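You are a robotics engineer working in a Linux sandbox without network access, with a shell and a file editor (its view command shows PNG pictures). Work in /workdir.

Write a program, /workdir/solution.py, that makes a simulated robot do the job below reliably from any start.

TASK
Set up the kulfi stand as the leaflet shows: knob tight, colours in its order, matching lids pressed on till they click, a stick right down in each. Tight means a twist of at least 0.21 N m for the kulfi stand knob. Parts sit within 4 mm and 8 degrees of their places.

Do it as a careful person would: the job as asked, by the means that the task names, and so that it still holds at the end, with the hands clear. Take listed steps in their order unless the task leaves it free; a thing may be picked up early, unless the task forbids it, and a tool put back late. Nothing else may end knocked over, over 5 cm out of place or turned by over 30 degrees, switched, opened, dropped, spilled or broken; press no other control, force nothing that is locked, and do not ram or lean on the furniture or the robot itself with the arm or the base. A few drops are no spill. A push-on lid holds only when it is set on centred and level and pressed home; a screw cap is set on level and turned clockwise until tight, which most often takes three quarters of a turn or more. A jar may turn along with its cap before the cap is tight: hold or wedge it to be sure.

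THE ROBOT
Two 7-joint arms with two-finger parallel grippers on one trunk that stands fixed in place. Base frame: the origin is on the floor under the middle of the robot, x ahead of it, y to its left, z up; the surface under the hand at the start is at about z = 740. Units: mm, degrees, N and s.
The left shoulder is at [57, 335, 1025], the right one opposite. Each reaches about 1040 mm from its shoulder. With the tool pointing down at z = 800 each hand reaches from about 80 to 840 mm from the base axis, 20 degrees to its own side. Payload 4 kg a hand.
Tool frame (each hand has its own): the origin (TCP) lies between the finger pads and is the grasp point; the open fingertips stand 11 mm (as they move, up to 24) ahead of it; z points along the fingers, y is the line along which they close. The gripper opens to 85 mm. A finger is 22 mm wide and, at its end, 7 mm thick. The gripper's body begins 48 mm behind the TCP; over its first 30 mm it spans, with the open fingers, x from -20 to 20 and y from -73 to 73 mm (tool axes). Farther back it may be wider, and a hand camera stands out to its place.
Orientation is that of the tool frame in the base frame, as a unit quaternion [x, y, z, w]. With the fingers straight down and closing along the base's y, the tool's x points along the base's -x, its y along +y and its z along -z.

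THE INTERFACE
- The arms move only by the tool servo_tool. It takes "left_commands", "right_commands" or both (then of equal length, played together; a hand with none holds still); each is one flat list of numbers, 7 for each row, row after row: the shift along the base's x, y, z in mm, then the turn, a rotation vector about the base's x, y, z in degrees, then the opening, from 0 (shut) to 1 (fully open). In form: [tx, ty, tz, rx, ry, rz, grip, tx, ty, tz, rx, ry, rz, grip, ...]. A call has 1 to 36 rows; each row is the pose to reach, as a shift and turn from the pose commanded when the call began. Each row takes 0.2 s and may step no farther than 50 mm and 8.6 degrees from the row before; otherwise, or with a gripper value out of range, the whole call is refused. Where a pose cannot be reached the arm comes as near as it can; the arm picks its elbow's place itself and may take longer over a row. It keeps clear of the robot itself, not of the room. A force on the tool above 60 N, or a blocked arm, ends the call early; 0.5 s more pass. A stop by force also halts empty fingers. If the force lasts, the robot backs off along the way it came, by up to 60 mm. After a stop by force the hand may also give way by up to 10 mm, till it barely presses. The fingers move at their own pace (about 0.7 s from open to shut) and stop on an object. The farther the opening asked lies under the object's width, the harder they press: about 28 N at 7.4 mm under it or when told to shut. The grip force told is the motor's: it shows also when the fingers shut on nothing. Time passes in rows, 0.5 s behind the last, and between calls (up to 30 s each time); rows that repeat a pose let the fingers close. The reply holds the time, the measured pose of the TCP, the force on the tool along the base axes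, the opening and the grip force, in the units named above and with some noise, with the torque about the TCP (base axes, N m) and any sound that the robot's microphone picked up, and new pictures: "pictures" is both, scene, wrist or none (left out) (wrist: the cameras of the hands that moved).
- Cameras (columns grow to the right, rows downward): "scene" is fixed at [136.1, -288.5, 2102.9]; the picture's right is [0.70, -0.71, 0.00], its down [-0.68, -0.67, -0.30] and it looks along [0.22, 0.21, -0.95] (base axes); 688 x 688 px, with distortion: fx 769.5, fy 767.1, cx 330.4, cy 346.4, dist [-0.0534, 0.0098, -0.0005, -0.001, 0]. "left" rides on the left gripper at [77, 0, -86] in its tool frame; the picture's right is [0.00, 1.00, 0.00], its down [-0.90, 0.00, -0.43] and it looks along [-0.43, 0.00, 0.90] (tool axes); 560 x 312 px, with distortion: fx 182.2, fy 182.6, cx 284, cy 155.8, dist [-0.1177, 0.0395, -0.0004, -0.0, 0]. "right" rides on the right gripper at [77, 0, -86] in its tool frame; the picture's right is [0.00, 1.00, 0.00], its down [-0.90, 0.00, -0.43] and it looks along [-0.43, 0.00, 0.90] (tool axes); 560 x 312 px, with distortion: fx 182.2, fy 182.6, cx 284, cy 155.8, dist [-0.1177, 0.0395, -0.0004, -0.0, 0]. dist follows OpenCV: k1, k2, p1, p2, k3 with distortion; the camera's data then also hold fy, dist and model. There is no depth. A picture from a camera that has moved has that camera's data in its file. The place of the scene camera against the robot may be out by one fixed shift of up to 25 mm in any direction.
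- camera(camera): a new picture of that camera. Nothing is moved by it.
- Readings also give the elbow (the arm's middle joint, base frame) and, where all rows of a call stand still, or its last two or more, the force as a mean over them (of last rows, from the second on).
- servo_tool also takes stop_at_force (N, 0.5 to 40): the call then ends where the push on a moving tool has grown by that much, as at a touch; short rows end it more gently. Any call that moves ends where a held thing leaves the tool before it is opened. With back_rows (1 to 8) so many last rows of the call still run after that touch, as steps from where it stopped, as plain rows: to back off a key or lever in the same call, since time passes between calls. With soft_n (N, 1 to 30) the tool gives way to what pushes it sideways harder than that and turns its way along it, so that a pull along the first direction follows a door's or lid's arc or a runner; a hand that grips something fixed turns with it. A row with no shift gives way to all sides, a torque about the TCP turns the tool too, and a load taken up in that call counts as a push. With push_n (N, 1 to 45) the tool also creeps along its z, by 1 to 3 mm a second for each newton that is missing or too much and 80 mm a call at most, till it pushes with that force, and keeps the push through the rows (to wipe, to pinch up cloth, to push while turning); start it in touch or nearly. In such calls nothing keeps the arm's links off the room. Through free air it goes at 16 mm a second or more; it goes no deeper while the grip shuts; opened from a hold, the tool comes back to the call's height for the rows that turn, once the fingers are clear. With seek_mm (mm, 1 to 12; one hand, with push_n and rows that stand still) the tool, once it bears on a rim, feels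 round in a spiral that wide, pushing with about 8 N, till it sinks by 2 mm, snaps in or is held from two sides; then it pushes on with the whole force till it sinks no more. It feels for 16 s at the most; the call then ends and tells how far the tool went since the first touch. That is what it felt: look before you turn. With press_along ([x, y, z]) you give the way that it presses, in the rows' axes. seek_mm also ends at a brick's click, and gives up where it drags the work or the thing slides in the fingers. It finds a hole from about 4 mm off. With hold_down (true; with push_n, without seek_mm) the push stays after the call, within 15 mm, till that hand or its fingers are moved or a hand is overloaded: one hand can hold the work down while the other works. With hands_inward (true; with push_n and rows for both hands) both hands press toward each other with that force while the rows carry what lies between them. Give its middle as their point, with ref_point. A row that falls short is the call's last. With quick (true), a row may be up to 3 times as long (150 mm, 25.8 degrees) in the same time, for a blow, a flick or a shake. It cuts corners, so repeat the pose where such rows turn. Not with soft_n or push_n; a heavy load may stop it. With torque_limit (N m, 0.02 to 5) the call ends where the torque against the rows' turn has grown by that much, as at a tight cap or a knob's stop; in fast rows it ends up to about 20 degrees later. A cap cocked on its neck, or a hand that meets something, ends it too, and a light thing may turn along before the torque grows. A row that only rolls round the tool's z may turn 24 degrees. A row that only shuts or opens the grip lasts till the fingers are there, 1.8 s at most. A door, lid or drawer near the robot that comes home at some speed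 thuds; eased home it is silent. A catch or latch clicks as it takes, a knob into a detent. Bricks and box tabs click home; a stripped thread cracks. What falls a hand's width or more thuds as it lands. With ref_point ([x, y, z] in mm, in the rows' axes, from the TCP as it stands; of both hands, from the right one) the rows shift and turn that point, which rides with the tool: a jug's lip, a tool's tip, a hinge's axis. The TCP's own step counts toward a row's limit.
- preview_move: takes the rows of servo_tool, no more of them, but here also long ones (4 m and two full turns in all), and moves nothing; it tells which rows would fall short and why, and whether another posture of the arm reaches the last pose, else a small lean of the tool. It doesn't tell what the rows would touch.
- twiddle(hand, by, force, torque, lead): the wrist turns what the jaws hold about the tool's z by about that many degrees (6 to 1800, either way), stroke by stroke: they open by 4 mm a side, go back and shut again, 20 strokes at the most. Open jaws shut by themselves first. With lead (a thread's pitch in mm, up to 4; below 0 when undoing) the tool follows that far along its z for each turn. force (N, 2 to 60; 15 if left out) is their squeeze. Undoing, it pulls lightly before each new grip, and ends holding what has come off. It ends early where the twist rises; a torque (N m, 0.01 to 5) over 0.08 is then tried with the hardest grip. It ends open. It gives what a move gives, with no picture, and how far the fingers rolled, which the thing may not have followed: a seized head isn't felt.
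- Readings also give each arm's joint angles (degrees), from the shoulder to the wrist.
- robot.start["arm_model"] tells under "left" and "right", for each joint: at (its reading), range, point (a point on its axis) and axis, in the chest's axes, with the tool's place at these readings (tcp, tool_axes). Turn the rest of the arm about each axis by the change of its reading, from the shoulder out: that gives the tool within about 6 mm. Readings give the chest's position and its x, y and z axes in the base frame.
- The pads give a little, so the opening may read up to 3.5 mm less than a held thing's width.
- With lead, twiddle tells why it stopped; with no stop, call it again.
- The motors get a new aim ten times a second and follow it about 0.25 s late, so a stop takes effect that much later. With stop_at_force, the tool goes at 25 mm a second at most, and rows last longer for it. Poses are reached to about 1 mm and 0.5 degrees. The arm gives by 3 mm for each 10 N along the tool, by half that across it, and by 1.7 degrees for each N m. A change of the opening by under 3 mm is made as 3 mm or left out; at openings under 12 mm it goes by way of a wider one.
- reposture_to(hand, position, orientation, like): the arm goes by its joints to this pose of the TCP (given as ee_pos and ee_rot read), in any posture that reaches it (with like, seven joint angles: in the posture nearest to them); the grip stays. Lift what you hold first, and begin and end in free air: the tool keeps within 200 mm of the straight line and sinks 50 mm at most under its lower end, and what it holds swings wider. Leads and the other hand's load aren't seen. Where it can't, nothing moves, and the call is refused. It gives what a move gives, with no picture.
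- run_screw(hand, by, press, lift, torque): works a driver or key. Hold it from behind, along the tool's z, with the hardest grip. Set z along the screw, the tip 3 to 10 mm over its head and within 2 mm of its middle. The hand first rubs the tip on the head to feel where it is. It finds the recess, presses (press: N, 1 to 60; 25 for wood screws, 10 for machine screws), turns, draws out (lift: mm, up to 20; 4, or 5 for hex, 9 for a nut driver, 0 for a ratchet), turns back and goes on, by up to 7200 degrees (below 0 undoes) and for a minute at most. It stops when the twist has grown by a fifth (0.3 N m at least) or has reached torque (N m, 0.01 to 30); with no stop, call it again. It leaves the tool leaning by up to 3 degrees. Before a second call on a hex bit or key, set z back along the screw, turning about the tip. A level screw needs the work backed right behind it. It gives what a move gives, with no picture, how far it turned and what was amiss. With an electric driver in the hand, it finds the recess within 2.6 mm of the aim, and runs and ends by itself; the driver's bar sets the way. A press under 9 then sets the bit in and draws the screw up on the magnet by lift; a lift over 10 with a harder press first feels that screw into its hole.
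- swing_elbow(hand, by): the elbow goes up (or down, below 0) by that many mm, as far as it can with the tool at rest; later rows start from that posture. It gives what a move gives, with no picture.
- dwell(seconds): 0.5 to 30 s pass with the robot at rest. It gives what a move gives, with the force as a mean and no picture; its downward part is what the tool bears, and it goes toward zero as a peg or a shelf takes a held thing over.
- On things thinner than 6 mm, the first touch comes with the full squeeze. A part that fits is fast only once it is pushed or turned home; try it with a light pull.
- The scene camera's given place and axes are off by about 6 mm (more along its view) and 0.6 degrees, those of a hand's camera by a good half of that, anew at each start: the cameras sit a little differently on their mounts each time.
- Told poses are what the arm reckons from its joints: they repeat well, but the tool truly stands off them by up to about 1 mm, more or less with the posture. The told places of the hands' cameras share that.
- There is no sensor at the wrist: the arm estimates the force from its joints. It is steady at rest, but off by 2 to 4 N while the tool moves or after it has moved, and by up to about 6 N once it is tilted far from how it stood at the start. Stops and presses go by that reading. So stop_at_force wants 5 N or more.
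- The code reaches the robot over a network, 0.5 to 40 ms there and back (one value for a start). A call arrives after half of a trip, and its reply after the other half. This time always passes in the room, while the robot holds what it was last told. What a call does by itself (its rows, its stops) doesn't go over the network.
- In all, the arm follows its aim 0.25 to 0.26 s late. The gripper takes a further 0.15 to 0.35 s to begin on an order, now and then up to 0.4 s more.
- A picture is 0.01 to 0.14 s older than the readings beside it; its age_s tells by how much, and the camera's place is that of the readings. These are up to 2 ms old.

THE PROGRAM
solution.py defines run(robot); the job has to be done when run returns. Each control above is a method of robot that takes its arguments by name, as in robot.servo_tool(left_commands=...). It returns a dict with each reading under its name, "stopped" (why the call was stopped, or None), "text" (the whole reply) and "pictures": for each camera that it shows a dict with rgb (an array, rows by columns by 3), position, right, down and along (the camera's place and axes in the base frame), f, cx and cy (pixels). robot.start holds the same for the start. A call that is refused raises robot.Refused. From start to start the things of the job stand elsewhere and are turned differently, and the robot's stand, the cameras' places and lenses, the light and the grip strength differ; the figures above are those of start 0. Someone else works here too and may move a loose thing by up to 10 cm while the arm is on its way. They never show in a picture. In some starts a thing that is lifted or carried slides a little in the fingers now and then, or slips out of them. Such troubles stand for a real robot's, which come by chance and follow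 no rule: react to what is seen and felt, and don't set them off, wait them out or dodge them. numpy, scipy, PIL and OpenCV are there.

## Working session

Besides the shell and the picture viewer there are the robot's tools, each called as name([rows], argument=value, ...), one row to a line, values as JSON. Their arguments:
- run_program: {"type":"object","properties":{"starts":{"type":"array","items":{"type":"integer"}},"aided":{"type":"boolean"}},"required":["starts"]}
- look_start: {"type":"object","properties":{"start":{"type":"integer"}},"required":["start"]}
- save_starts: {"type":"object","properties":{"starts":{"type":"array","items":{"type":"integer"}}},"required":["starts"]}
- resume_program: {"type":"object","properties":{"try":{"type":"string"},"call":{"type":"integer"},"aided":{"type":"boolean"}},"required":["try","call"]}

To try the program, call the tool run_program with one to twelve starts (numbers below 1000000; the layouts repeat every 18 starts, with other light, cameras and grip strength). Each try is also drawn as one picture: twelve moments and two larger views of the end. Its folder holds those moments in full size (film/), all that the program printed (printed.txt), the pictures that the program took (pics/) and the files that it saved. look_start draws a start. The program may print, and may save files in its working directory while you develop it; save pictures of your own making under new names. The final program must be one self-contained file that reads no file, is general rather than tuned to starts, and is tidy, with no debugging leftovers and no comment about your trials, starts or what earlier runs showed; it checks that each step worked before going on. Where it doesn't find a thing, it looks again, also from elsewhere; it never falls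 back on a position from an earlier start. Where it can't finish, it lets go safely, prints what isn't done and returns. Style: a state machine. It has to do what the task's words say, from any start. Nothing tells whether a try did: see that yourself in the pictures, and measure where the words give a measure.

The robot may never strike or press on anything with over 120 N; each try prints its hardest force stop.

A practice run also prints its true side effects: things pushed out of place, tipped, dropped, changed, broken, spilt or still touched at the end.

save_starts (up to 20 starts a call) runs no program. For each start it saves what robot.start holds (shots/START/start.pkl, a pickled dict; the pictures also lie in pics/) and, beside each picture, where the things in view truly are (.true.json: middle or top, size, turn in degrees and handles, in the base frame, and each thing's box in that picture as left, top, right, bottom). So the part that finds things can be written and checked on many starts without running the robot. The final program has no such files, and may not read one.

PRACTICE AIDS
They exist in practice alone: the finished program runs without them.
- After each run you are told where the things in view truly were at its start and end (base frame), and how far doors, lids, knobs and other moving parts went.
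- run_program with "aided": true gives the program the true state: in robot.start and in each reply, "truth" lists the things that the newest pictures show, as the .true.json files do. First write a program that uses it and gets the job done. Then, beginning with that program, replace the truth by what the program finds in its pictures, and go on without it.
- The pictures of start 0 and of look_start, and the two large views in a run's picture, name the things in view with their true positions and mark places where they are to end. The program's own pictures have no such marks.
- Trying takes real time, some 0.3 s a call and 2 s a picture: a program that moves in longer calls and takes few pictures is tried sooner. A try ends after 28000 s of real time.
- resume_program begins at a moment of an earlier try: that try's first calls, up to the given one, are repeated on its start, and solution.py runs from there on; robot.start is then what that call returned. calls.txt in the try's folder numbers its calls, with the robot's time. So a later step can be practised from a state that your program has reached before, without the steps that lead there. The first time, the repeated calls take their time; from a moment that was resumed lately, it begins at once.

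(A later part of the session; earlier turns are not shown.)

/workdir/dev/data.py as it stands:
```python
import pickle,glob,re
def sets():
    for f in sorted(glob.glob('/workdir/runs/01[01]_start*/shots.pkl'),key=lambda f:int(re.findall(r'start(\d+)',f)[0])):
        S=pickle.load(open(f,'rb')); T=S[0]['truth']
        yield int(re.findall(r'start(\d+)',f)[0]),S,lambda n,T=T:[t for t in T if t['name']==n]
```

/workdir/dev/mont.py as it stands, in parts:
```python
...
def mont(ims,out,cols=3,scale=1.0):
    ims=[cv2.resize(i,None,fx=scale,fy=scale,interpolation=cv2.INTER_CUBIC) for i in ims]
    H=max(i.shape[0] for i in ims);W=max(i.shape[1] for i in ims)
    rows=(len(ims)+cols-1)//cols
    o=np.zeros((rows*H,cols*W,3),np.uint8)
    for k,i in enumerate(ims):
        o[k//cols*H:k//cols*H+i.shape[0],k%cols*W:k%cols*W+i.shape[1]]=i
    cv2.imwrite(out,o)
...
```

```bash
cd /workdir; ls shots | head -30; python -c "
import pickle
s=pickle.load(open('shots/0/start.pkl','rb'))
import pprint
for k,v in s.items():
    if k not in ('pictures','text','truth'): print(k, v)
print(s['pictures']['left'].keys())
"; cat shots/0/pics/*scene.true.json | head -c 3500
```

```text
0
1
10
11
12
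13
14
15
16
17
2
3
4
5
6
7
8
9
stopped None
time 0.0
left_ee_pos [508.1, 301.5, 1047.2]
left_ee_rot [-0.001, 1.0, 0.0, 0.001]
left_ft_force [0.0, 0.0, 0.0]
left_moment [0.0, 0.0, 0.0]
left_gripper_width 85.2
left_gripper_force 0.1
left_joint angles [-32.6, 30.8, -60.6, 80.9, 26.7, 83.5, 152.5]
left_elbow [233.1, 451.0, 1388.9]
right_ee_pos [522.1, -150.0, 1013.0]
right_ee_rot [-0.001, 1.0, 0.0, 0.0]
right_ft_force [0.0, 0.0, 0.0]
right_moment [0.0, 0.0, 0.0]
right_gripper_width 85.2
right_gripper_force 0.0
right_joint angles [-1.2, 32.1, -38.7, 76.2, 19.8, 78.4, 142.9]
right_elbow [280.1, -340.9, 1382.9]
chest position [-0.0, 0.0, 1024.7]
chest axes [[1.0, 0.0004, 0.0], [-0.0004, 1.0, 0.0], [0.0, 0.0, 1.0]]
arm_model {'left': {'at': [-32.56, 30.81, -60.63, 80.87, 26.73, 83.5, 152.5], 'range': [[-175.0, 175.0], [-126.0, 126.0], [-175.0, 175.0], [2.0, 145.0], [-175.0, 175.0], [-117.0, 117.0], [-175.0, 175.0]], 'point': [[60.0, 330.0, -128.4], [57.1, 334.5, 0.0], [144.5, 397.9, 180.7], [233.0, 450.7, 364.2], [414.5, 350.1, 343.8], [507.9, 301.5, 331.9], [508.1, 301.3, 164.5]], 'axis': [[0.0, 0.0, -1.0], [-0.5382, 0.8428, 0.0], [0.4317, 0.2757, 0.8589], [0.3669, 0.8162, -0.4464], [0.8821, -0.4576, -0.1118], [0.4606, 0.8876, 0.0006], [0.0016, -0.0001, -1.0]], 'slides': [False, False, False, False, False, False, False], 'tcp': [508.3, 301.3, 22.4], 'tool_axes': [[-1.0, -0.0012, -0.0016], [-0.0012, 1.0, -0.0001], [0.0016, -0.0001, -1.0]]}, 'right': {'at': [-1.2, 32.07, -38.7, 76.21, 19.81, 78.43, 142.93], 'range': [[-175.0, 175.0], [-126.0, 126.0], [-175.0, 175.0], [2.0, 145.0], [-175.0, 175.0], [-117.0, 117.0], [-175.0, 175.0]], 'point': [[60.0, -330.0, -128.4], [59.9, -335.4, 0.0], [171.4, -344.1, 178.3], [279.8, -341.4, 358.7], [439.4, -213.2, 319.0], [522.1, -150.4, 297.8],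 [522.0, -150.3, 130.3]], 'axis': [[0.0, 0.0, 1.0], [0.021, 0.9998, 0.0], [-0.5308, 0.0111, -0.8474], [-0.5134, 0.7913, 0.332], [-0.7814, -0.591, 0.2003], [-0.6032, 0.7976, -0.0001], [-0.0002, 0.0, 1.0]], 'slides': [False, False, False, False, False, False, False], 'tcp': [522.1, -150.3, -11.7], 'tool_axes': [[-1.0, -0.0005, -0.0002], [-0.0005, 1.0, 0.0], [0.0002, 0.0, -1.0]]}}
dict_keys(['position', 'right', 'down', 'along', 'f', 'cx', 'cy', 'fy', 'dist', 'model', 'age_s', 'rgb'])
{"time_s": 0.0, "things": [{"name": "kulfi stand", "centre": [540.0, -43.0, 780.0], "size": [176.0, 176.0, 81.0], "yaw": -93.0, "tilt": 0, "foot_top_z": [740.0, 821.0], "box": [347, 288, 441, 377]}, {"name": "holed kulfi plate", "centre": [541.0, 195.0, 748.0], "size": [177.0, 176.0, 16.0], "yaw": -96.0, "tilt": 0, "foot_top_z": [740.0, 756.0], "box": [259, 209, 350, 293]}, {"name": "filled kulfi mould", "centre": [353.0, 32.0, 782.0], "size": [42.0, 42.0, 85.0], "yaw": 2.0, "tilt": 0, "foot_top_z": [740.0, 825.0], "box": [280, 349, 304, 380]}, {"name": "kulfi stick", "centre": [679.0, -265.0, 813.0], "size": [6.0, 5.0, 130.0], "yaw": -118.0, "tilt": 0, "foot_top_z": [748.0, 878.0], "box": [536, 336, 554, 357]}, {"name": "filled kulfi mould", "centre": [452.0, 352.0, 782.0], "size": [42.0, 42.0, 85.0], "yaw": 150.0, "tilt": 0, "foot_top_z": [740.0, 825.0], "box": [197, 198, 222, 235]}, {"name": "kulfi stick", "centre": [662.0, -302.0, 813.0], "size": [6.0, 5.0, 130.0], "yaw": -118.0, "tilt": 1, "foot_top_z": [748.0, 878.0], "box": [545, 357, 566, 377]}, {"name": "filled kulfi mould", "centre": [279.0, 263.0, 782.0], "size": [42.0, 42.0, 85.0], "yaw": 107.0, "tilt": 0, "foot_top_z": [740.0, 825.0], "box": [159, 290, 187, 324]}, {"name": "kulfi stick", "centre": [642.0, -336.0, 813.0], "size": [6.0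, 5.0, 130.0], "yaw": -118.0, "tilt": 0, "foot_top_z": [748.0, 878.0], "box": [553, 379, 573, 397]}, {"name": "filled kulfi mould", "centre": [352.0, 271.0, 782.0], "size": [42.0, 42.0, 85.0], "yaw": 136.0, "tilt": 0, "foot_top_z": [740.0, 825.0], "box": [186, 261, 213, 296]}, {"name": "kulfi stick", "centre": [624.0, -372.0, 813.0], "size": [6.0, 5.0, 130.0], "yaw": -118.0, "tilt": 2, "foot_top_z": [748.0, 878.0], "box": [562, 402, 584, 418]}, {"name": "filled kulfi mould", "centre": [320.0, 168.0, 782.0], "size": [42.0, 42.0, 85.0], "yaw": 44.0, "tilt": 0, "foot_top_z": [740.0, 825.0], "box": [212, 311, 237, 344]}, {"name": "kulfi stick", "centre": [605.0, -408.0, 813.0], "size": [6.0, 5.0, 130.0], "yaw": -118.0, "tilt": 1, "foot_top_z": [748.0, 878.0], "box": [571, 425, 594, 440]}, {"name": "filled kulfi mould", "centre": [395.0, 140.0, 782.0], "size": [42.0, 42.0, 85.0], "yaw": 69.0, "tilt": 0, "foot_top_z": [740.0, 825.0], "box": [254, 293, 278, 327]}, {"name": "kulfi stick", "centre": [585.0, -442.0, 813.0], "size": [6.0, 5.0, 130.0], "yaw": -118.0, "tilt": 0, "foot_top_z": [748.0, 878.0], "box": [580, 448, 602, 461]}, {"name": "kulfi stand knob", "centre": [391.0, -119.0, 753.0], "size": [33.0, 33.0, 26.0], "yaw": -119.0, "tilt": 0, "foot_top_z": [740.0, 766.0], "box": [359, 404, 377, 423]}, {"name": "kulfi mould lid", "centre": [343.0, -427.0, 749.0], "size": [49.0, 49.0, 18.0], "yaw": -40.0, "tilt": 0, "foot_top_z": [740.0, 758.0]}]}
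```

```bash
cd /workdir; ls v | head -60; python -c "
import cv2
im=cv2.imread('runs/011_start4/pics/005_scene.png')
print(im.shape)
c=im[60:400,380:688]
cv2.imwrite('v/leaf_again.png',cv2.resize(c,None,fx=3,fy=3,interpolation=cv2.INTER_CUBIC))
"
```

```text
003.png
008.png
a.png
b.png
c.png
sc0.png
sc1.png
sc2.png
(688, 688, 3)
```

View /workdir/v/leaf_again.png

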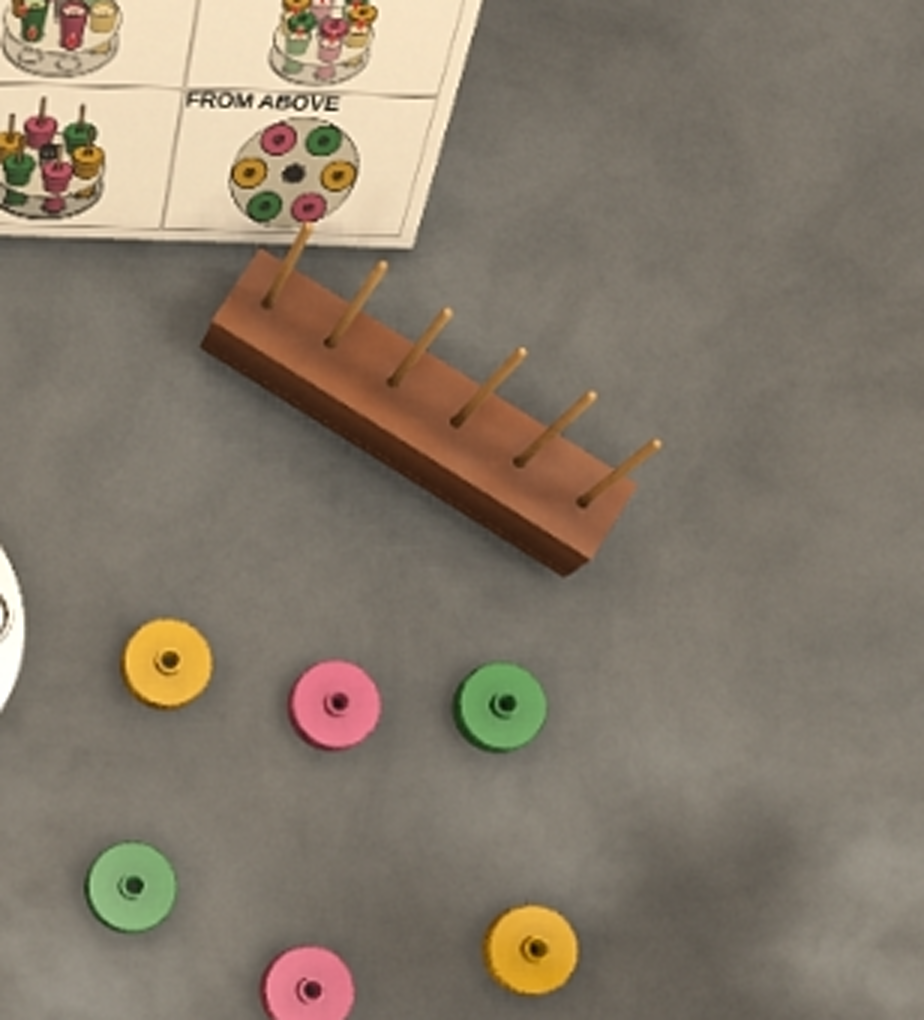

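```bash
cd /workdir/dev; cat mont.py; python -c "
import pickle,glob,numpy as np
for k in range(18):
    s=pickle.load(open('/workdir/shots/%d/start.pkl'%k,'rb')); print(k,s['chest position'],s['left_ee_pos'],s['right_ee_pos'],s['right_gripper_width'])
from mont import mont
from data import sets
ims=[]
for k,S,T in sets():
    if k in (4,7,9,12):
        ims+=[s['pic']['rgb'][40:300,170:400] for s in S if s['tag']=='stick']
S=pickle.load(open('/workdir/runs/008_start6/shots.pkl','rb'))
print([s['tag'] for s in S])
ims+=[s['pic']['rgb'][40:300,170:400] for s in S if s['tag'].startswith('stick')]
mont(ims,'/workdir/v/a.png',4,1.7)
"
```

```text
import sys,cv2,numpy as np
def mont(ims,out,cols=3,scale=1.0):
    ims=[cv2.resize(i,None,fx=scale,fy=scale,interpolation=cv2.INTER_CUBIC) for i in ims]
    H=max(i.shape[0] for i in ims);W=max(i.shape[1] for i in ims)
    rows=(len(ims)+cols-1)//cols
    o=np.zeros((rows*H,cols*W,3),np.uint8)
    for k,i in enumerate(ims):
        o[k//cols*H:k//cols*H+i.shape[0],k%cols*W:k%cols*W+i.shape[1]]=i
    cv2.imwrite(out,o)
if __name__=='__main__':
    mont([cv2.imread(f) for f in sys.argv[4:]],sys.argv[1],int(sys.argv[2]),float(sys.argv[3]))
0 [-0.0, 0.0, 1024.7] [508.1, 301.5, 1047.2] [522.1, -150.0, 1013.0] 85.2
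1 [0.0, 0.0, 1024.8] [466.5, 278.6, 1070.3] [449.6, -95.7, 1082.3] 85.1
2 [-0.0, -0.0, 1024.7] [531.5, 114.5, 1001.4] [493.9, -228.5, 1062.6] 85.2
3 [0.0, -0.2, 1024.9] [433.9, 152.4, 1101.6] [444.5, -313.2, 1076.4] 85.3
4 [0.1, -0.0, 1024.8] [471.5, 270.8, 1028.9] [517.7, -165.2, 1026.9] 85.2
5 [-0.1, -0.1, 1024.9] [459.9, 425.7, 1084.2] [374.9, 31.0, 1104.7] 85.3
6 [-0.1, -0.0, 1024.8] [442.7, 122.7, 1055.1] [296.7, -584.7, 1095.9] 85.2
7 [0.0, 0.1, 1024.8] [572.7, 378.8, 999.9] [537.5, -79.6, 1003.8] 85.3
8 [-0.0, -0.0, 1024.9] [475.6, 261.7, 1050.9] [518.8, -162.0, 1001.9] 85.1
9 [-0.1, -0.1, 1024.7] [507.8, 193.4, 1017.3] [489.9, -236.0, 1017.6] 85.1
10 [-0.1, 0.0, 1025.0] [409.5, 209.2, 1087.9] [486.1, -242.8, 1045.8] 85.3
11 [0.1, -0.1, 1024.9] [467.7, 417.6, 1066.2] [372.2, -53.6, 1055.9] 85.2
12 [0.0, 0.2, 1024.9] [517.8, 164.5, 1027.0] [487.4, -242.3, 1011.2] 85.2
13 [-0.1, 0.0, 1024.8] [476.1, 260.4, 1081.5] [529.6, -121.7, 1008.4] 85.3
14 [-0.1, 0.1, 1024.8] [440.4, 318.2, 1103.8] [535.9, -83.7, 996.7] 85.2
15 [0.0, 0.1, 1024.9] [498.2, 218.2, 1020.3] [415.5, -196.2, 1080.5] 85.1
16 [-0.1, 0.2, 1024.5] [521.5, 348.1, 1015.8] [506.4, -196.7, 1017.4] 85.1
17 [0.1, -0.1, 1024.9] [458.1, 393.5, 1036.2] [528.7, -125.6, 1025.3] 85.3
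['mould', 'mould held', 'mould held', 'mould over', 'mould in', 'mould done', 'lid', 'lid held', 'lid held', 'lid over', 'lid over', 'lid on', 'lid done', 'stick', 'stick', 'stick held', 'stick held', 'stick over', 'stick over', 'stick in', 'stick done']
```

View /workdir/v/a.png

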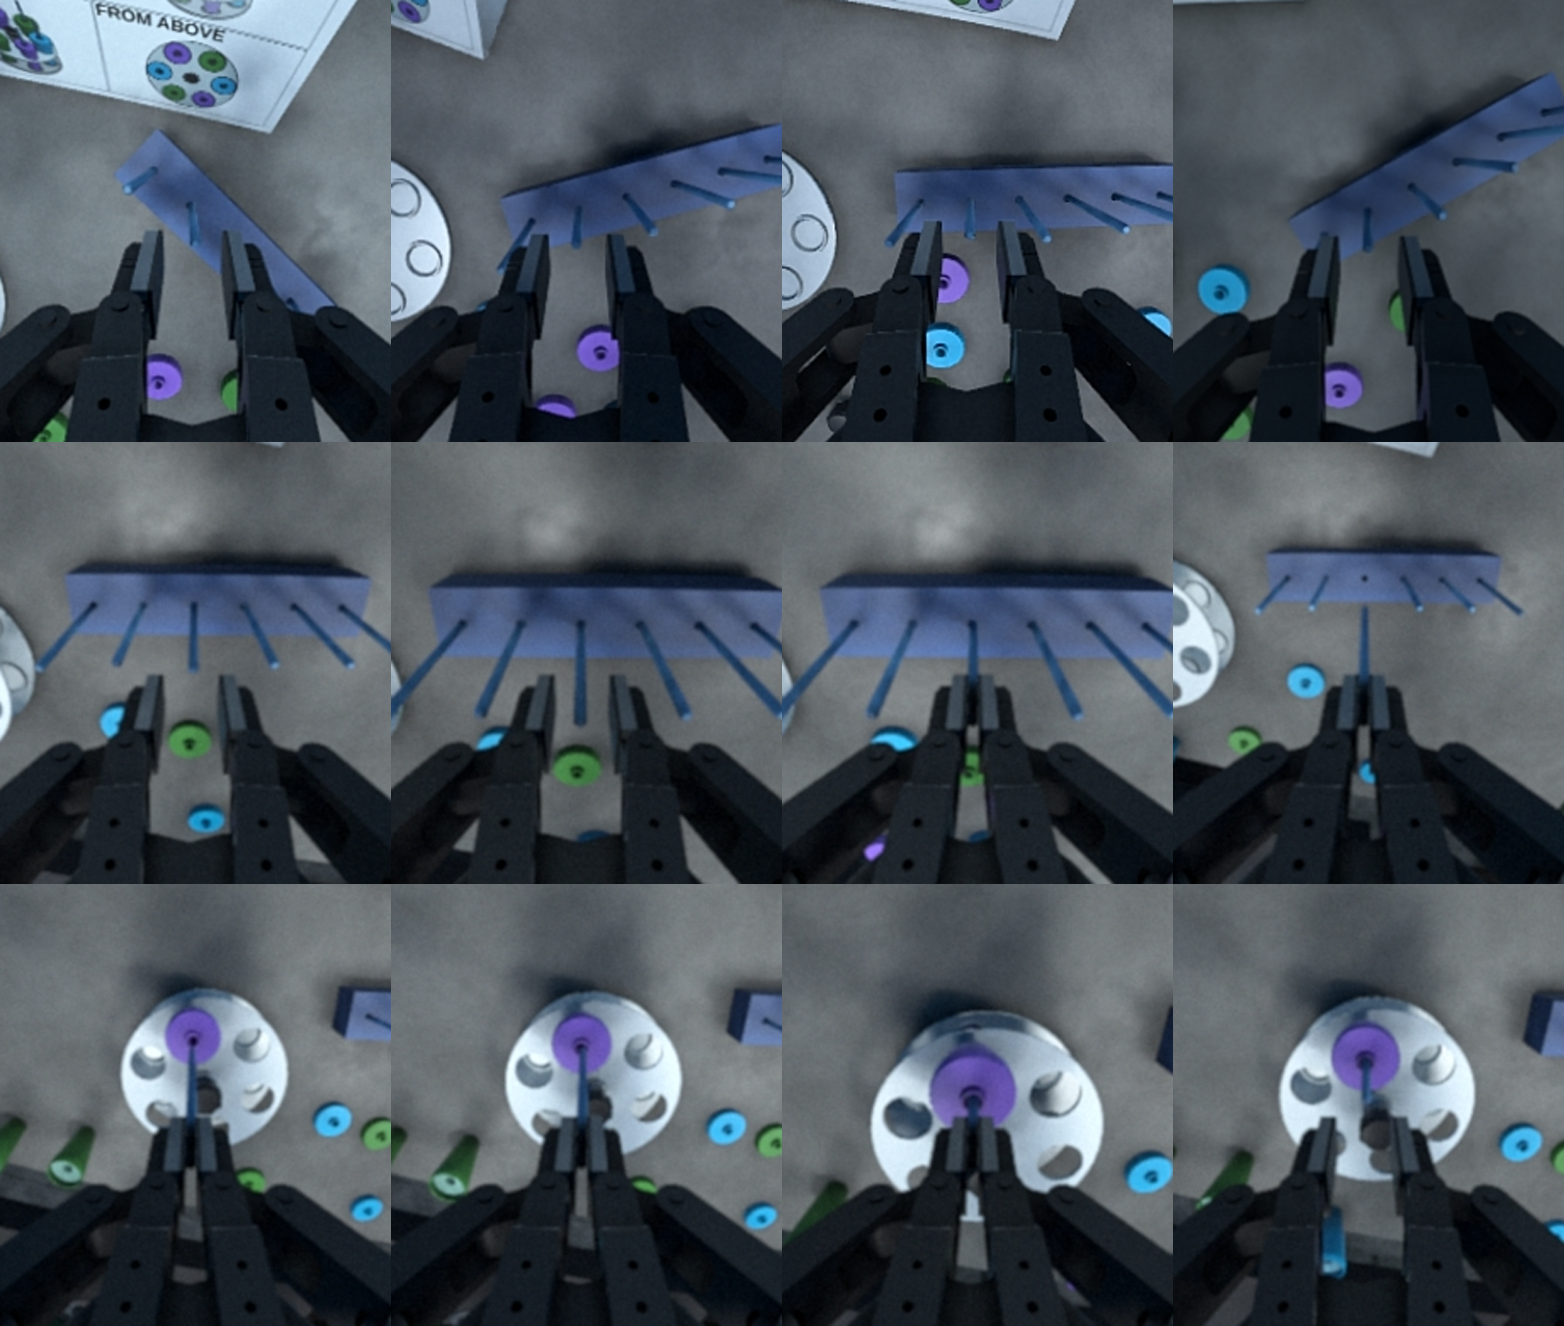

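```bash
cd /workdir/runs; for d in 006_start6 007_start6; do echo == $d; cut -c1-230 $d/printed.txt | head -70; done
```

```text
== 006_start6
roll -165 t=61.3 r [561.6, -73.6, 848.4] ypr [-1.348e+02 -1.000e-01 -0.000e+00] F [-0.4, -0.5, -2.4] M [0.19, 0.05, -0.03] w 32.4 gf 28.7 stop None {}
   wall 8.7 [58.1, 59.5, 67.3, 78.4, -54.6, 77.2, -124.9] [('stand', [561.0, -74.0, 780.0], -95.0, 740.0), ('plate', [562.0, -74.0, 800.0], -155.0, 792.0), (' knob', [561.0, -74.0, 828.0], 54.0, 815.0)]
roll 315 t=67.9 r [562.1, -74.0, 848.6] ypr [-1.797e+02  1.000e-01 -1.000e-01] F [-0.5, 0.2, -1.3] M [0.07, 0.08, 0.05] w 42.4 gf 0.1 stop None {}
   wall 20.6 [0.4, 58.0, -57.2, 75.8, 48.7, 71.5, 120.7] [('stand', [561.0, -74.0, 780.0], -95.0, 740.0), ('plate', [562.0, -74.0, 800.0], -155.0, 792.0), (' knob', [561.0, -74.0, 828.0], 54.0, 815.0)]
grip t=69.2 r [561.8, -73.4, 848.5] ypr [-1.797e+02  0.000e+00 -1.000e-01] F [-0.1, 1.0, -1.1] M [0.14, 0.18, 0.13] w 32.4 gf 29.1 stop None {}
roll -315 t=74.3 r [561.8, -73.9, 847.4] ypr [-1.351e+02  1.000e-01  1.000e-01] F [0.6, 0.4, -0.4] M [-0.14, 0.32, 0.04] w 32.0 gf 29.4 stop None {}
   wall 36.7 [56.8, 57.2, 62.5, 78.8, -50.9, 73.9, -127.1] [('stand', [561.0, -75.0, 780.0], -98.0, 740.0), ('plate', [561.0, -75.0, 800.0], -158.0, 792.0), (' knob', [561.0, -75.0, 827.0], 99.0, 814.0)]
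roll 315 t=80.7 r [562.7, -73.9, 848.0] ypr [-1.795e+02 -1.000e-01 -2.000e-01] F [0.9, 0.9, -0.8] M [-0.04, 0.27, 0.1] w 42.4 gf 0.0 stop None {}
   wall 46.2 [-1.4, 61.2, -63.8, 75.5, 54.3, 75.2, 117.8] [('stand', [561.0, -75.0, 780.0], -98.0, 740.0), ('plate', [561.0, -75.0, 800.0], -158.0, 792.0), (' knob', [561.0, -75.0, 827.0], 99.0, 814.0)]
grip t=81.8 r [562.4, -74.0, 847.5] ypr [-1.797e+02 -1.000e-01 -1.000e-01] F [0.3, -1.4, 0.1] M [0.04, 0.32, 0.13] w 32.4 gf 28.7 stop None {}
roll -315 t=86.8 r [562.5, -74.0, 846.4] ypr [-135.     0.2    0.2] F [-0.6, -0.4, 0.7] M [0.02, -0.16, 0.05] w 32.0 gf 28.9 stop None {}
   wall 61.1 [57.7, 58.7, 65.5, 78.8, -53.2, 75.5, -125.7] [('stand', [561.0, -75.0, 780.0], -102.0, 740.0), ('plate', [561.0, -75.0, 800.0], -161.0, 792.0), (' knob', [561.0, -75.0, 826.0], 144.0, 813.0)]
roll 315 t=93.0 r [563.0, -73.8, 846.3] ypr [-1.797e+02  1.000e-01 -3.000e-01] F [0.1, 0.2, 0.2] M [0.0, 0.15, 0.04] w 42.4 gf 0.1 stop None {}
   wall 69.7 [-1.8, 62.1, -65.4, 75.7, 55.9, 75.7, 117.0] [('stand', [561.0, -75.0, 780.0], -102.0, 740.0), ('plate', [561.0, -75.0, 800.0], -161.0, 792.0), (' knob', [561.0, -75.0, 826.0], 144.0, 813.0)]
grip t=94.6 r [562.6, -74.9, 845.9] ypr [-1.797e+02 -1.000e-01  1.000e-01] F [0.6, -1.5, -1.5] M [-0.22, 0.25, 0.04] w 32.0 gf 28.7 stop None {}
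roll -315 t=100.1 r [562.1, -73.6, 845.0] ypr [-134.8    0.     0.3] F [-2.2, -0.9, 0.2] M [-0.2, -0.09, 0.06] w 32.0 gf 28.5 stop None {}
   wall 87.1 [59.8, 63.0, 73.4, 78.9, -59.7, 80.5, -122.3] [('stand', [561.0, -75.0, 780.0], -106.0, 740.0), ('plate', [561.0, -75.0, 800.0], -166.0, 792.0), (' knob', [561.0, -75.0, 825.0], -170.0, 812.0)]
roll 315 t=106.2 r [562.9, -73.6, 845.5] ypr [-179.7    0.3    0. ] F [0.2, -0.1, -0.9] M [0.04, 0.16, 0.03] w 42.0 gf 0.0 stop None {}
   wall 95.7 [-0.9, 60.7, -62.3, 75.9, 53.7, 73.9, 118.0] [('stand', [561.0, -75.0, 780.0], -106.0, 740.0), ('plate', [561.0, -75.0, 800.0], -166.0, 792.0), (' knob', [561.0, -75.0, 825.0], -170.0, 812.0)]
grip t=108.0 r [562.5, -74.1, 844.9] ypr [-1.797e+02  3.000e-01  1.000e-01] F [1.5, -3.3, -0.6] M [0.04, 0.23, -0.1] w 32.0 gf 28.7 stop None {}
roll -315 t=108.9 r [561.5, -72.8, 844.9] ypr [ 1.751e+02 -1.000e-01  1.000e-01] F [-1.4, 1.9, -0.8] M [-0.19, 0.06, -0.17] w 32.0 gf 29.3 stop stopped in row 2 (right hand): the torque grew by the amount asked; the commanded pose
   wall 101.5 [0.2, 59.2, -58.9, 75.7, 50.5, 72.5, 114.3] [('stand', [560.0, -73.0, 780.0], -106.0, 740.0), ('plate', [560.0, -73.0, 800.0], -166.0, 792.0), (' knob', [560.0, -73.0, 825.0], -175.0, 812.0)]
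roll 315 t=114.1 r [561.0, -74.6, 845.1] ypr [-1.105e+02  1.000e-01  2.000e-01] F [1.4, 1.8, -0.4] M [-0.24, 0.28, -0.05] w 42.0 gf 0.1 stop None {'right hand out of reach, approached as far as the arm can': 'row 4 (row 4: joint 7
   wall 108.1 [-1.2, 90.0, -112.8, 76.4, 95.9, 112.0, 175.5] [('stand', [560.0, -73.0, 780.0], -106.0, 740.0), ('plate', [560.0, -73.0, 800.0], -166.0, 792.0), (' knob', [560.0, -73.0, 825.0], -175.0, 812.0)]
grip t=115.7 r [560.4, -74.0, 845.5] ypr [-110.3    0.2   -0. ] F [-1.4, 3.3, 0.3] M [-0.27, 0.25, -0.02] w 30.4 gf 28.6 stop None {}
roll -315 t=117.1 r [560.4, -74.1, 845.4] ypr [-1.416e+02  1.000e-01  1.000e-01] F [1.3, 0.0, -1.3] M [-0.37, 0.21, 0.24] w 30.4 gf 28.6 stop stopped in row 3 (right hand): the torque grew by the amount asked; the commanded pose i
   wall 115.9 [-3.8, 81.2, -97.9, 76.1, 83.4, 99.7, 144.9] [('stand', [562.0, -74.0, 780.0], -106.0, 740.0), ('plate', [562.0, -74.0, 800.0], -166.0, 792.0), (' knob', [562.0, -74.0, 825.0], 152.0, 812.0)]
roll 315 t=119.7 r [560.1, -73.5, 845.3] ypr [-1.105e+02  1.000e-01  1.000e-01] F [0.9, 1.6, -0.8] M [-0.27, 0.2, -0.11] w 41.6 gf 0.1 stop None {'right hand out of reach, approached as far as the arm can': 'row 2 (row 2: joint 7 
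   wall 120.0 [-2.8, 85.4, -104.9, 76.3, 89.1, 105.4, 175.4] [('stand', [562.0, -74.0, 780.0], -106.0, 740.0), ('plate', [562.0, -74.0, 800.0], -166.0, 792.0), (' knob', [562.0, -74.0, 825.0], 152.0, 812.0)]
grip t=121.3 r [560.6, -73.8, 845.5] ypr [-1.105e+02  1.000e-01  1.000e-01] F [3.5, -0.3, -0.2] M [-0.32, 0.29, -0.02] w 32.4 gf 29.4 stop None {}
roll -315 t=123.9 r [560.4, -73.4, 845.0] ypr [ 1.646e+02 -1.000e-01  1.000e-01] F [0.1, 1.7, -0.8] M [-0.1, 0.12, 0.07] w 32.4 gf 29.1 stop stopped in row 5 (right hand): the torque grew by the amount asked; the commanded pose is
   wall 130.1 [1.0, 57.7, -55.9, 76.0, 47.8, 70.8, 105.2] [('stand', [561.0, -74.0, 780.0], -106.0, 740.0), ('plate', [561.0, -74.0, 800.0], -166.0, 792.0), (' knob', [561.0, -74.0, 824.0], 68.0, 811.0)]
roll 315 t=127.5 r [560.0, -73.3, 844.5] ypr [-110.9    0.     0. ] F [-0.1, 1.8, -1.2] M [-0.43, 0.18, 0.2] w 42.4 gf 0.0 stop None {'right hand out of reach, approached as far as the arm can': 'row 4 (row 4: joint 7 at its end (
   wall 136.5 [-3.2, 84.0, -102.4, 76.1, 87.0, 103.4, 175.2] [('stand', [561.0, -74.0, 780.0], -106.0, 740.0), ('plate', [561.0, -74.0, 800.0], -166.0, 792.0), (' knob', [561.0, -74.0, 824.0], 67.0, 811.0)]
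grip t=128.6 r [560.4, -73.6, 845.3] ypr [-110.9    0.     0.2] F [2.3, 1.2, -1.6] M [-0.37, 0.17, 0.15] w 32.4 gf 28.6 stop None {}
press t=130.0 r [560.4, -73.6, 845.3] ypr [-110.9    0.     0.2] F [0.0, 0.0, 6.8] M [-0.4, 0.27, 0.14] w 32.4 gf 28.9 stop None {}
roll -80 t=132.1 r [560.3, -73.3, 845.0] ypr [1.696e+02 1.000e-01 1.000e-01] F [-1.9, -1.4, 8.5] M [-0.04, 0.17, -0.01] w 32.4 gf 28.5 stop None {}
   wall 146.9 [-3.9, 79.8, -95.5, 75.9, 81.4, 97.8, 96.5] [('stand', [561.0, -74.0, 780.0], -106.0, 740.0), ('plate', [561.0, -74.0, 800.0], -166.0, 792.0), (' knob', [561.0, -74.0, 824.0], -12.0, 811.0)]
roll -6 t=133.0 r [560.3, -73.3, 845.0] ypr [ 1.633e+02  1.000e-01 -0.000e+00] F [-0.8, -0.6, 9.3] M [-0.15, 0.21, 0.16] w 32.4 gf 28.7 stop None {}
   wall 148.9 [-4.0, 79.3, -94.8, 76.0, 80.8, 97.2, 90.3] [('stand', [561.0, -74.0, 780.0], -106.0, 740.0), ('plate', [561.0, -74.0, 800.0], -166.0, 792.0), (' knob', [561.0, -74.0, 824.0], -18.0, 811.0)]
roll -6 t=133.9 r [560.3, -73.3, 845.0] ypr [ 1.573e+02  1.000e-01 -0.000e+00] F [-0.3, -0.8, 8.3] M [-0.2, 0.4, 0.19] w 32.4 gf 28.7 stop None {}
   wall 150.9 [-4.0, 78.9, -94.1, 75.9, 80.2, 96.6, 84.4] [('stand', [561.0, -74.0, 780.0], -106.0, 740.0), ('plate', [561.0, -74.0, 800.0], -166.0, 792.0), (' knob', [561.0, -74.0, 824.0], -24.0, 811.0)]
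roll -6 t=134.9 r [560.4, -73.3, 845.0] ypr [ 1.513e+02 -2.000e-01  1.000e-01] F [-1.4, -1.9, 7.6] M [-0.02, 0.26, 0.1] w 32.4 gf 29.0 stop None {}
   wall 152.9 [-4.0, 79.1, -94.5, 75.7, 80.3, 97.0, 78.6] [('stand', [561.0, -74.0, 780.0], -106.0, 740.0), ('plate', [561.0, -74.0, 800.0], -166.0, 792.0), (' knob', [561.0, -74.0, 824.0], -30.0, 811.0)]
roll -6 t=135.8 r [560.4, -73.2, 845.0] ypr [ 1.453e+02 -1.000e-01  0.000e+00] F [-2.4, -0.2, 7.2] M [-0.21, -0.01, -0.01] w 32.4 gf 28.5 stop None {}
   wall 155.1 [-4.0, 78.7, -93.7, 75.7, 79.8, 96.4, 72.7] [('stand', [561.0, -74.0, 780.0], -106.0, 740.0), ('plate', [561.0, -74.0, 800.0], -166.0, 792.0), (' knob', [561.0, -74.0, 824.0], -36.0, 811.0)]
roll -6 t=136.7 r [560.4, -73.2, 845.0] ypr [ 1.394e+02 -1.000e-01  1.000e-01] F [0.1, -1.7, 7.4] M [0.12, 0.68, -0.09] w 32.4 gf 29.0 stop None {}
   wall 158.2 [-4.0, 78.7, -93.8, 75.7, 79.9, 96.4, 66.8] [('stand', [561.0, -74.0, 780.0], -106.0, 740.0), ('plate', [561.0, -74.0, 800.0], -166.0, 792.0), (' knob', [561.0, -74.0, 824.0], -42.0, 811.0)]
roll -6 t=137.7 r [560.4, -73.2, 844.9] ypr [ 1.333e+02 -1.000e-01  0.000e+00] F [-0.4, -0.9, 6.9] M [0.07, 0.23, 0.04] w 32.4 gf 28.9 stop None {}
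   wall 160.2 [-4.1, 78.3, -93.1, 75.7, 79.3, 95.8, 60.8] [('stand', [561.0, -74.0, 780.0], -106.0, 740.0), ('plate', [561.0, -74.0, 800.0], -166.0, 792.0), (' knob', [561.0, -74.0, 824.0], -48.0, 811.0)]
roll -6 t=138.6 r [560.5, -73.2, 844.9] ypr [ 1.272e+02 -1.000e-01  1.000e-01] F [-0.6, -1.4, 8.7] M [-0.29, 0.23, -0.03] w 32.4 gf 28.8 stop None {}
   wall 162.3 [-4.1, 77.8, -92.3, 75.7, 78.6, 95.2, 54.8] [('stand', [561.0, -74.0, 780.0], -106.0, 740.0), ('plate', [561.0, -74.0, 800.0], -166.0, 792.0), (' knob', [561.0, -74.0, 824.0], -54.0, 811.0)]
roll -6 t=139.5 r [560.5, -73.2, 844.9] ypr [ 1.213e+02 -1.000e-01  1.000e-01] F [0.4, 2.0, 8.1] M [-0.43, 0.05, 0.04] w 32.4 gf 29.0 stop None {}
   wall 164.4 [-4.2, 78.0, -92.6, 75.8, 78.8, 95.3, 48.9] [('stand', [561.0, -74.0, 780.0], -106.0, 740.0), ('plate', [561.0, -74.0, 800.0], -166.0, 792.0), (' knob', [561.0, -74.0, 824.0], -60.0, 811.0)]
roll -6 t=140.4 r [560.5, -73.2, 844.9] ypr [115.3  -0.2  -0. ] F [0.5, 1.1, 7.0] M [-0.2, 0.26, 0.0] w 32.4 gf 28.6 stop None {}
   wall 166.5 [-4.2, 77.5, -91.8, 75.8, 78.2, 94.7, 43.0] [('stand', [561.0, -74.0, 780.0], -106.0, 740.0), ('plate', [561.0, -74.0, 800.0], -166.0, 792.0), (' knob', [561.0, -74.0, 824.0], -66.0, 811.0)]
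roll -6 t=141.4 r [560.5, -73.2, 844.8] ypr [109.3  -0.2  -0. ] F [2.2, 1.6, 7.7] M [-0.17, 0.38, 0.26] w 32.4 gf 28.8 stop None {}
   wall 168.5 [-4.2, 77.6, -91.9, 75.8, 78.3, 94.8, 36.9] [('stand', [561.0, -74.0, 780.0], -106.0, 740.0), ('plate', [561.0, -74.0, 800.0], -166.0, 792.0), (' knob', [561.0, -74.0, 824.0], -72.0, 811.0)]
roll -6 t=142.3 r [560.5, -73.2, 844.8] ypr [103.1  -0.2  -0. ] F [1.1, 2.2, 5.9] M [-0.39, 0.05, 0.31] w 32.4 gf 28.9 stop None {}
   wall 170.8 [-4.3, 77.1, -91.2, 75.9, 77.6, 94.1, 31.0] [('stand', [561.0, -74.0, 780.0], -106.0, 740.0), ('plate', [561.0, -74.0, 800.0], -166.0, 792.0), (' knob', [561.0, -74.0, 824.0], -78.0, 811.0)]
roll -6 t=143.2 r [560.5, -73.2, 844.8] ypr [97.2 -0.2 -0. ] F [1.3, 0.1, 8.4] M [0.02, 0.44, 0.03] w 32.4 gf 28.9 stop None {}
   wall 173.1 [-4.4, 76.6, -90.4, 75.9, 77.0, 93.4, 25.2] [('stand', [561.0, -74.0, 780.0], -106.0, 740.0), ('plate', [561.0, -74.0, 800.0], -166.0, 792.0), (' knob', [561.0, -74.0, 824.0], -84.0, 811.0)]
roll -6 t=144.1 r [560.5, -73.2, 844.8] ypr [91.2 -0.3 -0. ] F [-0.7, 0.3, 7.8] M [0.06, -0.19, 0.01] w 32.4 gf 28.7 stop None {}
   wall 176.0 [-4.5, 76.7, -90.6, 76.0, 77.2, 93.5, 19.2] [('stand', [561.0, -74.0, 780.0], -106.0, 740.0), ('plate', [561.0, -74.0, 800.0], -166.0, 792.0), (' knob', [561.0, -74.0, 824.0], -90.0, 811.0)]
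roll -6 t=145.3 r [560.5, -73.2, 844.8] ypr [85.2 -0.3  0. ] F [0.2, -0.1, 7.1] M [0.1, 0.36, 0.14] w 32.4 gf 28.4 stop None {}
   wall 178.7 [-4.5, 76.2, -89.8, 76.0, 76.5, 92.8, 13.3] [('stand', [561.0, -74.0, 780.0], -106.0, 740.0), ('plate', [561.0, -74.0, 800.0], -166.0, 792.0), (' knob', [561.0, -74.0, 824.0], -96.0, 811.0)]
roll -6 t=146.3 r [560.6, -73.1, 844.7] ypr [79.2 -0.3  0. ] F [0.2, 1.3, 7.5] M [-0.12, 0.43, -0.05] w 32.4 gf 28.6 stop None {}
   wall 181.1 [-4.5, 76.2, -89.8, 76.1, 76.5, 92.8, 7.3] [('stand', [561.0, -74.0, 780.0], -106.0, 740.0), ('plate', [561.0, -74.0, 800.0], -166.0, 792.0), (' knob', [561.0, -74.0, 824.0], -102.0, 811.0)]
roll -6 t=147.2 r [560.6, -73.2, 844.7] ypr [73.1 -0.4 -0. ] F [0.9, 1.4, 8.0] M [-0.14, -0.08, 0.25] w 32.4 gf 29.1 stop None {}
   wall 183.2 [-4.6, 75.7, -88.9, 76.2, 75.8, 92.0, 1.3] [('stand', [561.0, -74.0, 780.0], -106.0, 740.0), ('plate', [561.0, -74.0, 800.0], -166.0, 792.0), (' knob', [561.0, -74.0, 824.0], -108.0, 811.0)]
== 007_start6
 t=58.4 r [562.6, -73.9, 848.7] ypr [30.3  0.1 -0.2] F [-0.8, 0.3, 6.5] M [-0.31, 0.35, 0.06] w 32.4 gf 29.4 stop None {}
roll -140 t=61.0 r [562.8, -74.0, 848.2] ypr [-1.1e+02  2.0e-01  1.0e-01] F [-1.2, 0.6, 7.1] M [-0.05, 0.18, 0.11] w 32.4 gf 28.7 stop None {}
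   wall 7.8 [55.9, 56.0, 60.1, 78.6, -49.0, 72.7, -102.9] [('stand', [562.0, -74.0, 780.0], -94.0, 740.0), (' knob', [562.0, -74.0, 828.0], 78.0, 815.0)]
back t=67.7 r [562.4, -73.8, 848.2] ypr [160.3   0.2  -0. ] F [-1.3, 0.7, 5.9] M [-0.29, 0.19, 0.14] w 32.4 gf 29.0 stop None {}
   wall 16.6 [-2.1, 62.9, -67.3, 75.8, 57.5, 77.1, 95.9] [('stand', [562.0, -74.0, 780.0], -94.0, 740.0), (' knob', [562.0, -74.0, 828.0], 78.0, 815.0)]
roll -270 t=72.0 r [562.7, -73.8, 847.4] ypr [-1.099e+02  3.000e-01  1.000e-01] F [-2.5, 0.4, 5.6] M [-0.13, 0.14, -0.11] w 32.0 gf 28.7 stop None {}
   wall 28.2 [56.4, 56.8, 61.6, 78.8, -50.4, 73.4, -102.1] [('stand', [562.0, -74.0, 780.0], -94.0, 740.0), (' knob', [562.0, -74.0, 827.0], 169.0, 814.0)]
back t=78.3 r [562.5, -73.6, 847.6] ypr [1.603e+02 1.000e-01 3.000e-01] F [-1.3, -0.5, 4.9] M [-0.1, 0.23, -0.05] w 32.0 gf 28.6 stop None {}
   wall 36.9 [-0.6, 60.6, -62.3, 75.3, 53.3, 74.8, 98.2] [('stand', [562.0, -74.0, 780.0], -94.0, 740.0), (' knob', [562.0, -74.0, 827.0], 169.0, 814.0)]
roll -270 t=82.5 r [562.7, -73.7, 846.7] ypr [-1.096e+02  2.000e-01  1.000e-01] F [-0.8, -1.6, 5.7] M [-0.14, 0.18, -0.07] w 32.0 gf 29.0 stop None {}
   wall 48.0 [58.0, 59.4, 66.9, 78.8, -54.7, 76.5, -99.5] [('stand', [562.0, -74.0, 780.0], -94.0, 740.0), (' knob', [562.0, -74.0, 826.0], -100.0, 813.0)]
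back t=88.8 r [562.2, -73.7, 846.9] ypr [1.601e+02 0.000e+00 1.000e-01] F [-2.8, 0.2, 6.6] M [-0.05, -0.04, 0.03] w 32.0 gf 28.8 stop None {}
   wall 56.4 [-1.9, 62.9, -66.9, 75.5, 57.3, 77.1, 95.9] [('stand', [562.0, -74.0, 780.0], -94.0, 740.0), (' knob', [562.0, -74.0, 826.0], -100.0, 813.0)]
roll -270 t=93.0 r [562.7, -73.9, 846.0] ypr [-1.098e+02  3.000e-01  1.000e-01] F [-1.5, -1.0, 5.6] M [0.15, 0.13, 0.09] w 32.0 gf 28.9 stop None {}
   wall 67.7 [56.5, 57.1, 62.1, 79.0, -51.0, 73.5, -101.6] [('stand', [562.0, -74.0, 780.0], -94.0, 740.0), (' knob', [562.0, -74.0, 825.0], -8.0, 812.0)]
back t=99.3 r [562.8, -73.6, 845.6] ypr [1.602e+02 0.000e+00 1.000e-01] F [0.5, -0.9, 6.0] M [0.09, 0.41, 0.05] w 32.0 gf 29.2 stop None {}
   wall 76.0 [-0.3, 59.9, -60.5, 75.5, 51.8, 73.4, 98.9] [('stand', [563.0, -74.0, 780.0], -94.0, 740.0), (' knob', [563.0, -74.0, 825.0], -8.0, 812.0)]
roll -270 t=103.6 r [562.7, -73.5, 844.7] ypr [-1.096e+02  6.000e-01  1.000e-01] F [-0.6, 1.2, 5.7] M [-0.15, 0.03, 0.03] w 31.6 gf 29.0 stop None {}
   wall 86.6 [56.5, 57.1, 62.0, 79.2, -51.3, 73.3, -101.1] [('stand', [563.0, -74.0, 780.0], -94.0, 740.0), (' knob', [563.0, -74.0, 824.0], 83.0, 811.0)]
back t=109.8 r [562.2, -73.7, 844.7] ypr [160.4  -0.   -0.2] F [-0.8, 0.5, 5.0] M [-0.36, 0.36, 0.1] w 31.6 gf 28.7 stop None {}
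   wall 94.7 [-0.4, 59.8, -60.2, 75.9, 51.6, 72.8, 99.1] [('stand', [562.0, -74.0, 780.0], -94.0, 740.0), (' knob', [562.0, -74.0, 824.0], 83.0, 811.0)]
roll -270 t=114.1 r [562.8, -73.9, 843.5] ypr [-1.098e+02  3.000e-01  1.000e-01] F [-2.3, 0.5, 6.9] M [-0.09, 0.16, 0.15] w 31.6 gf 29.2 stop None {}
   wall 106.6 [56.5, 57.3, 61.9, 79.0, -51.1, 73.3, -101.5] [('stand', [562.0, -74.0, 780.0], -94.0, 740.0), (' knob', [562.0, -74.0, 823.0], 175.0, 810.0)]
back t=120.3 r [562.8, -73.8, 843.6] ypr [1.602e+02 1.000e-01 3.000e-01] F [-0.8, -0.5, 6.3] M [-0.22, 0.32, -0.07] w 31.6 gf 28.9 stop None {}
   wall 115.6 [-0.1, 60.0, -60.2, 75.4, 51.8, 73.3, 99.0] [('stand', [562.0, -74.0, 780.0], -94.0, 740.0), (' knob', [562.0, -74.0, 823.0], 175.0, 810.0)]
roll -270 t=124.6 r [562.5, -74.1, 842.5] ypr [-109.6    0.4    0. ] F [-1.6, -1.0, 6.0] M [0.22, -0.03, -0.13] w 30.4 gf 29.3 stop None {}
   wall 132.6 [56.5, 57.4, 62.0, 79.2, -51.3, 73.2, -101.2] [('stand', [562.0, -74.0, 780.0], -94.0, 740.0), (' knob', [562.0, -74.0, 822.0], -88.0, 809.0)]
back t=131.0 r [562.1, -73.3, 843.5] ypr [ 1.602e+02  1.000e-01 -0.000e+00] F [-1.1, 0.5, 6.8] M [-0.16, 0.35, 0.07] w 30.4 gf 28.8 stop None {}
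   wall 144.0 [-0.2, 59.7, -59.9, 75.9, 51.6, 72.7, 98.9] [('stand', [562.0, -74.0, 780.0], -94.0, 740.0), (' knob', [562.0, -74.0, 822.0], -88.0, 809.0)]
roll -270 t=135.3 r [562.6, -73.6, 842.6] ypr [-1.097e+02  5.000e-01  1.000e-01] F [-1.6, -0.3, 7.9] M [-0.04, 0.17, 0.17] w 30.4 gf 28.9 stop None {}
   wall 163.4 [57.2, 58.3, 64.0, 79.2, -53.0, 74.3, -100.3] [('stand', [562.0, -74.0, 780.0], -94.0, 740.0), (' knob', [562.0, -74.0, 821.0], 2.0, 808.0)]
back t=141.7 r [562.6, -73.3, 841.9] ypr [160.4   0.    0. ] F [-4.0, -3.2, 11.9] M [0.09, 0.13, 0.05] w 30.4 gf 29.0 stop None {}
   wall 176.1 [-1.8, 63.1, -66.3, 75.7, 57.2, 76.3, 96.3] [('stand', [562.0, -74.0, 780.0], -94.0, 740.0), (' knob', [562.0, -74.0, 821.0], 2.0, 808.0)]
roll -110 t=144.8 r [561.9, -73.7, 841.6] ypr [50.2  0.1  0. ] F [-3.9, -2.2, 10.6] M [0.19, 0.26, 0.21] w 30.4 gf 28.8 stop None {}
   wall 190.3 [4.6, 54.0, -45.5, 76.1, 39.1, 65.9, -3.7] [('stand', [562.0, -74.0, 780.0], -94.0, 740.0), (' knob', [562.0, -74.0, 821.0], -108.0, 808.0)]
roll -10 t=146.2 r [561.9, -73.7, 841.6] ypr [40.5 -0.   0.1] F [-3.6, -2.0, 12.4] M [-0.14, 0.3, 0.22] w 30.4 gf 28.3 stop None {}
   wall 194.3 [5.5, 53.1, -43.1, 76.2, 37.0, 64.9, -12.1] [('stand', [562.0, -74.0, 780.0], -94.0, 740.0), (' knob', [562.0, -74.0, 821.0], -118.0, 808.0)]
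roll -10 t=147.5 r [561.9, -73.6, 841.5] ypr [30.3 -0.1  0.2] F [-3.5, -0.1, 11.1] M [-0.33, 0.3, 0.25] w 30.4 gf 28.8 stop None {}
   wall 198.2 [6.5, 52.3, -40.5, 76.3, 34.7, 63.9, -20.8] [('stand', [563.0, -74.0, 780.0], -94.0, 740.0), (' knob', [563.0, -74.0, 821.0], -128.0, 808.0)]
roll -10 t=148.8 r [561.9, -73.5, 841.5] ypr [20.4 -0.1  0.5] F [-2.7, -1.8, 10.7] M [-0.1, 0.46, 0.31] w 30.4 gf 28.7 stop None {}
   wall 202.3 [7.5, 51.4, -38.0, 76.5, 32.4, 62.9, -29.2] [('stand', [563.0, -74.0, 780.0], -94.0, 740.0), (' knob', [563.0, -74.0, 821.0], -138.0, 808.0)]
roll -10 t=150.2 r [561.9, -73.5, 841.5] ypr [10.6 -0.   0.5] F [-3.9, -0.5, 9.2] M [-0.27, 0.33, 0.1] w 30.4 gf 28.5 stop None {}
   wall 206.4 [8.1, 51.0, -36.6, 76.5, 31.1, 62.3, -38.2] [('stand', [563.0, -74.0, 780.0], -94.0, 740.0), (' knob', [563.0, -74.0, 821.0], -148.0, 808.0)]
roll -10 t=151.5 r [562.0, -73.3, 841.4] ypr [ 0.7 -0.   0.2] F [-1.3, -3.3, 12.5] M [0.11, 0.58, 0.31] w 30.0 gf 28.8 stop None {}
   wall 211.1 [9.5, 50.3, -33.8, 76.6, 28.9, 61.6, -46.6] [('stand', [563.0, -74.0, 780.0], -94.0, 740.0), (' knob', [563.0, -74.0, 821.0], -157.0, 808.0)]
roll -10 t=152.8 r [562.5, -73.1, 841.4] ypr [-8.9 -0.4  0.1] F [-1.7, -2.1, 9.8] M [-0.21, 0.12, 0.68] w 30.0 gf 28.4 stop None {}
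   wall 214.9 [10.8, 49.4, -31.1, 76.9, 26.8, 60.5, -55.0] [('stand', [563.0, -73.0, 780.0], -95.0, 740.0), (' knob', [563.0, -73.0, 821.0], -166.0, 808.0)]
roll -10 t=154.1 r [563.6, -72.4, 840.9] ypr [-18.9  -0.4   0.2] F [-1.0, -0.9, 10.8] M [-0.09, 0.12, 0.72] w 30.4 gf 28.8 stop None {}
   wall 218.4 [12.2, 48.9, -28.4, 76.7, 24.6, 60.0, -63.4] [('stand', [564.0, -73.0, 780.0], -99.0, 740.0), (' knob', [564.0, -73.0, 821.0], -175.0, 808.0)]
roll -10 t=155.5 r [563.7, -72.2, 840.6] ypr [-28.7  -0.1   0.4] F [0.9, 1.3, 9.1] M [-0.11, 0.17, 0.76] w 31.2 gf 28.7 stop None {}
   wall 221.7 [12.9, 48.7, -26.8, 76.6, 23.0, 59.6, -72.1] [('stand', [564.0, -73.0, 780.0], -104.0, 740.0), (' knob', [564.0, -73.0, 821.0], 179.0, 808.0)]
roll -10 t=156.9 r [563.5, -72.2, 839.4] ypr [-39.2  -0.1   0.3] F [0.1, 1.9, 6.5] M [-0.05, 0.32, 0.49] w 32.0 gf 28.7 stop None {}
   wall 224.8 [14.3, 48.2, -23.9, 76.7, 20.6, 59.1, -80.8] [('stand', [564.0, -73.0, 780.0], -106.0, 740.0), (' knob', [564.0, -73.0, 821.0], 176.0, 808.0)]
roll -10 t=158.2 r [563.5, -73.0, 838.6] ypr [-49.1  -0.3   0.2] F [-0.1, -0.7, 5.8] M [0.0, 0.23, 0.5] w 32.4 gf 28.7 stop None {}
   wall 227.8 [15.9, 47.7, -20.9, 76.9, 18.4, 58.4, -89.3] [('stand', [564.0, -73.0, 780.0], -108.0, 740.0), (' knob', [564.0, -73.0, 821.0], 174.0, 808.0)]
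roll -10 t=159.5 r [563.4, -72.8, 837.5] ypr [-59.5  -0.1   0.2] F [0.4, 0.7, 5.3] M [-0.05, 0.38, 0.09] w 32.4 gf 28.4 stop None {}
   wall 231.7 [17.4, 47.3, -18.1, 77.0, 15.8, 57.9, -97.8] [('stand', [564.0, -73.0, 780.0], -109.0, 740.0), (' knob', [564.0, -73.0, 821.0], 173.0, 808.0)]
roll -10 t=160.9 r [563.4, -72.6, 837.0] ypr [-69.8   0.1   0.2] F [1.2, 2.8, 2.3] M [-0.16, 0.13, 0.11] w 30.8 gf 28.4 stop None {}
   wall 234.6 [18.0, 47.2, -16.7, 77.0, 14.3, 57.6, -107.0] [('stand', [564.0, -73.0, 780.0], -109.0, 740.0), (' knob', [564.0, -73.0, 821.0], 173.0, 808.0)]
```

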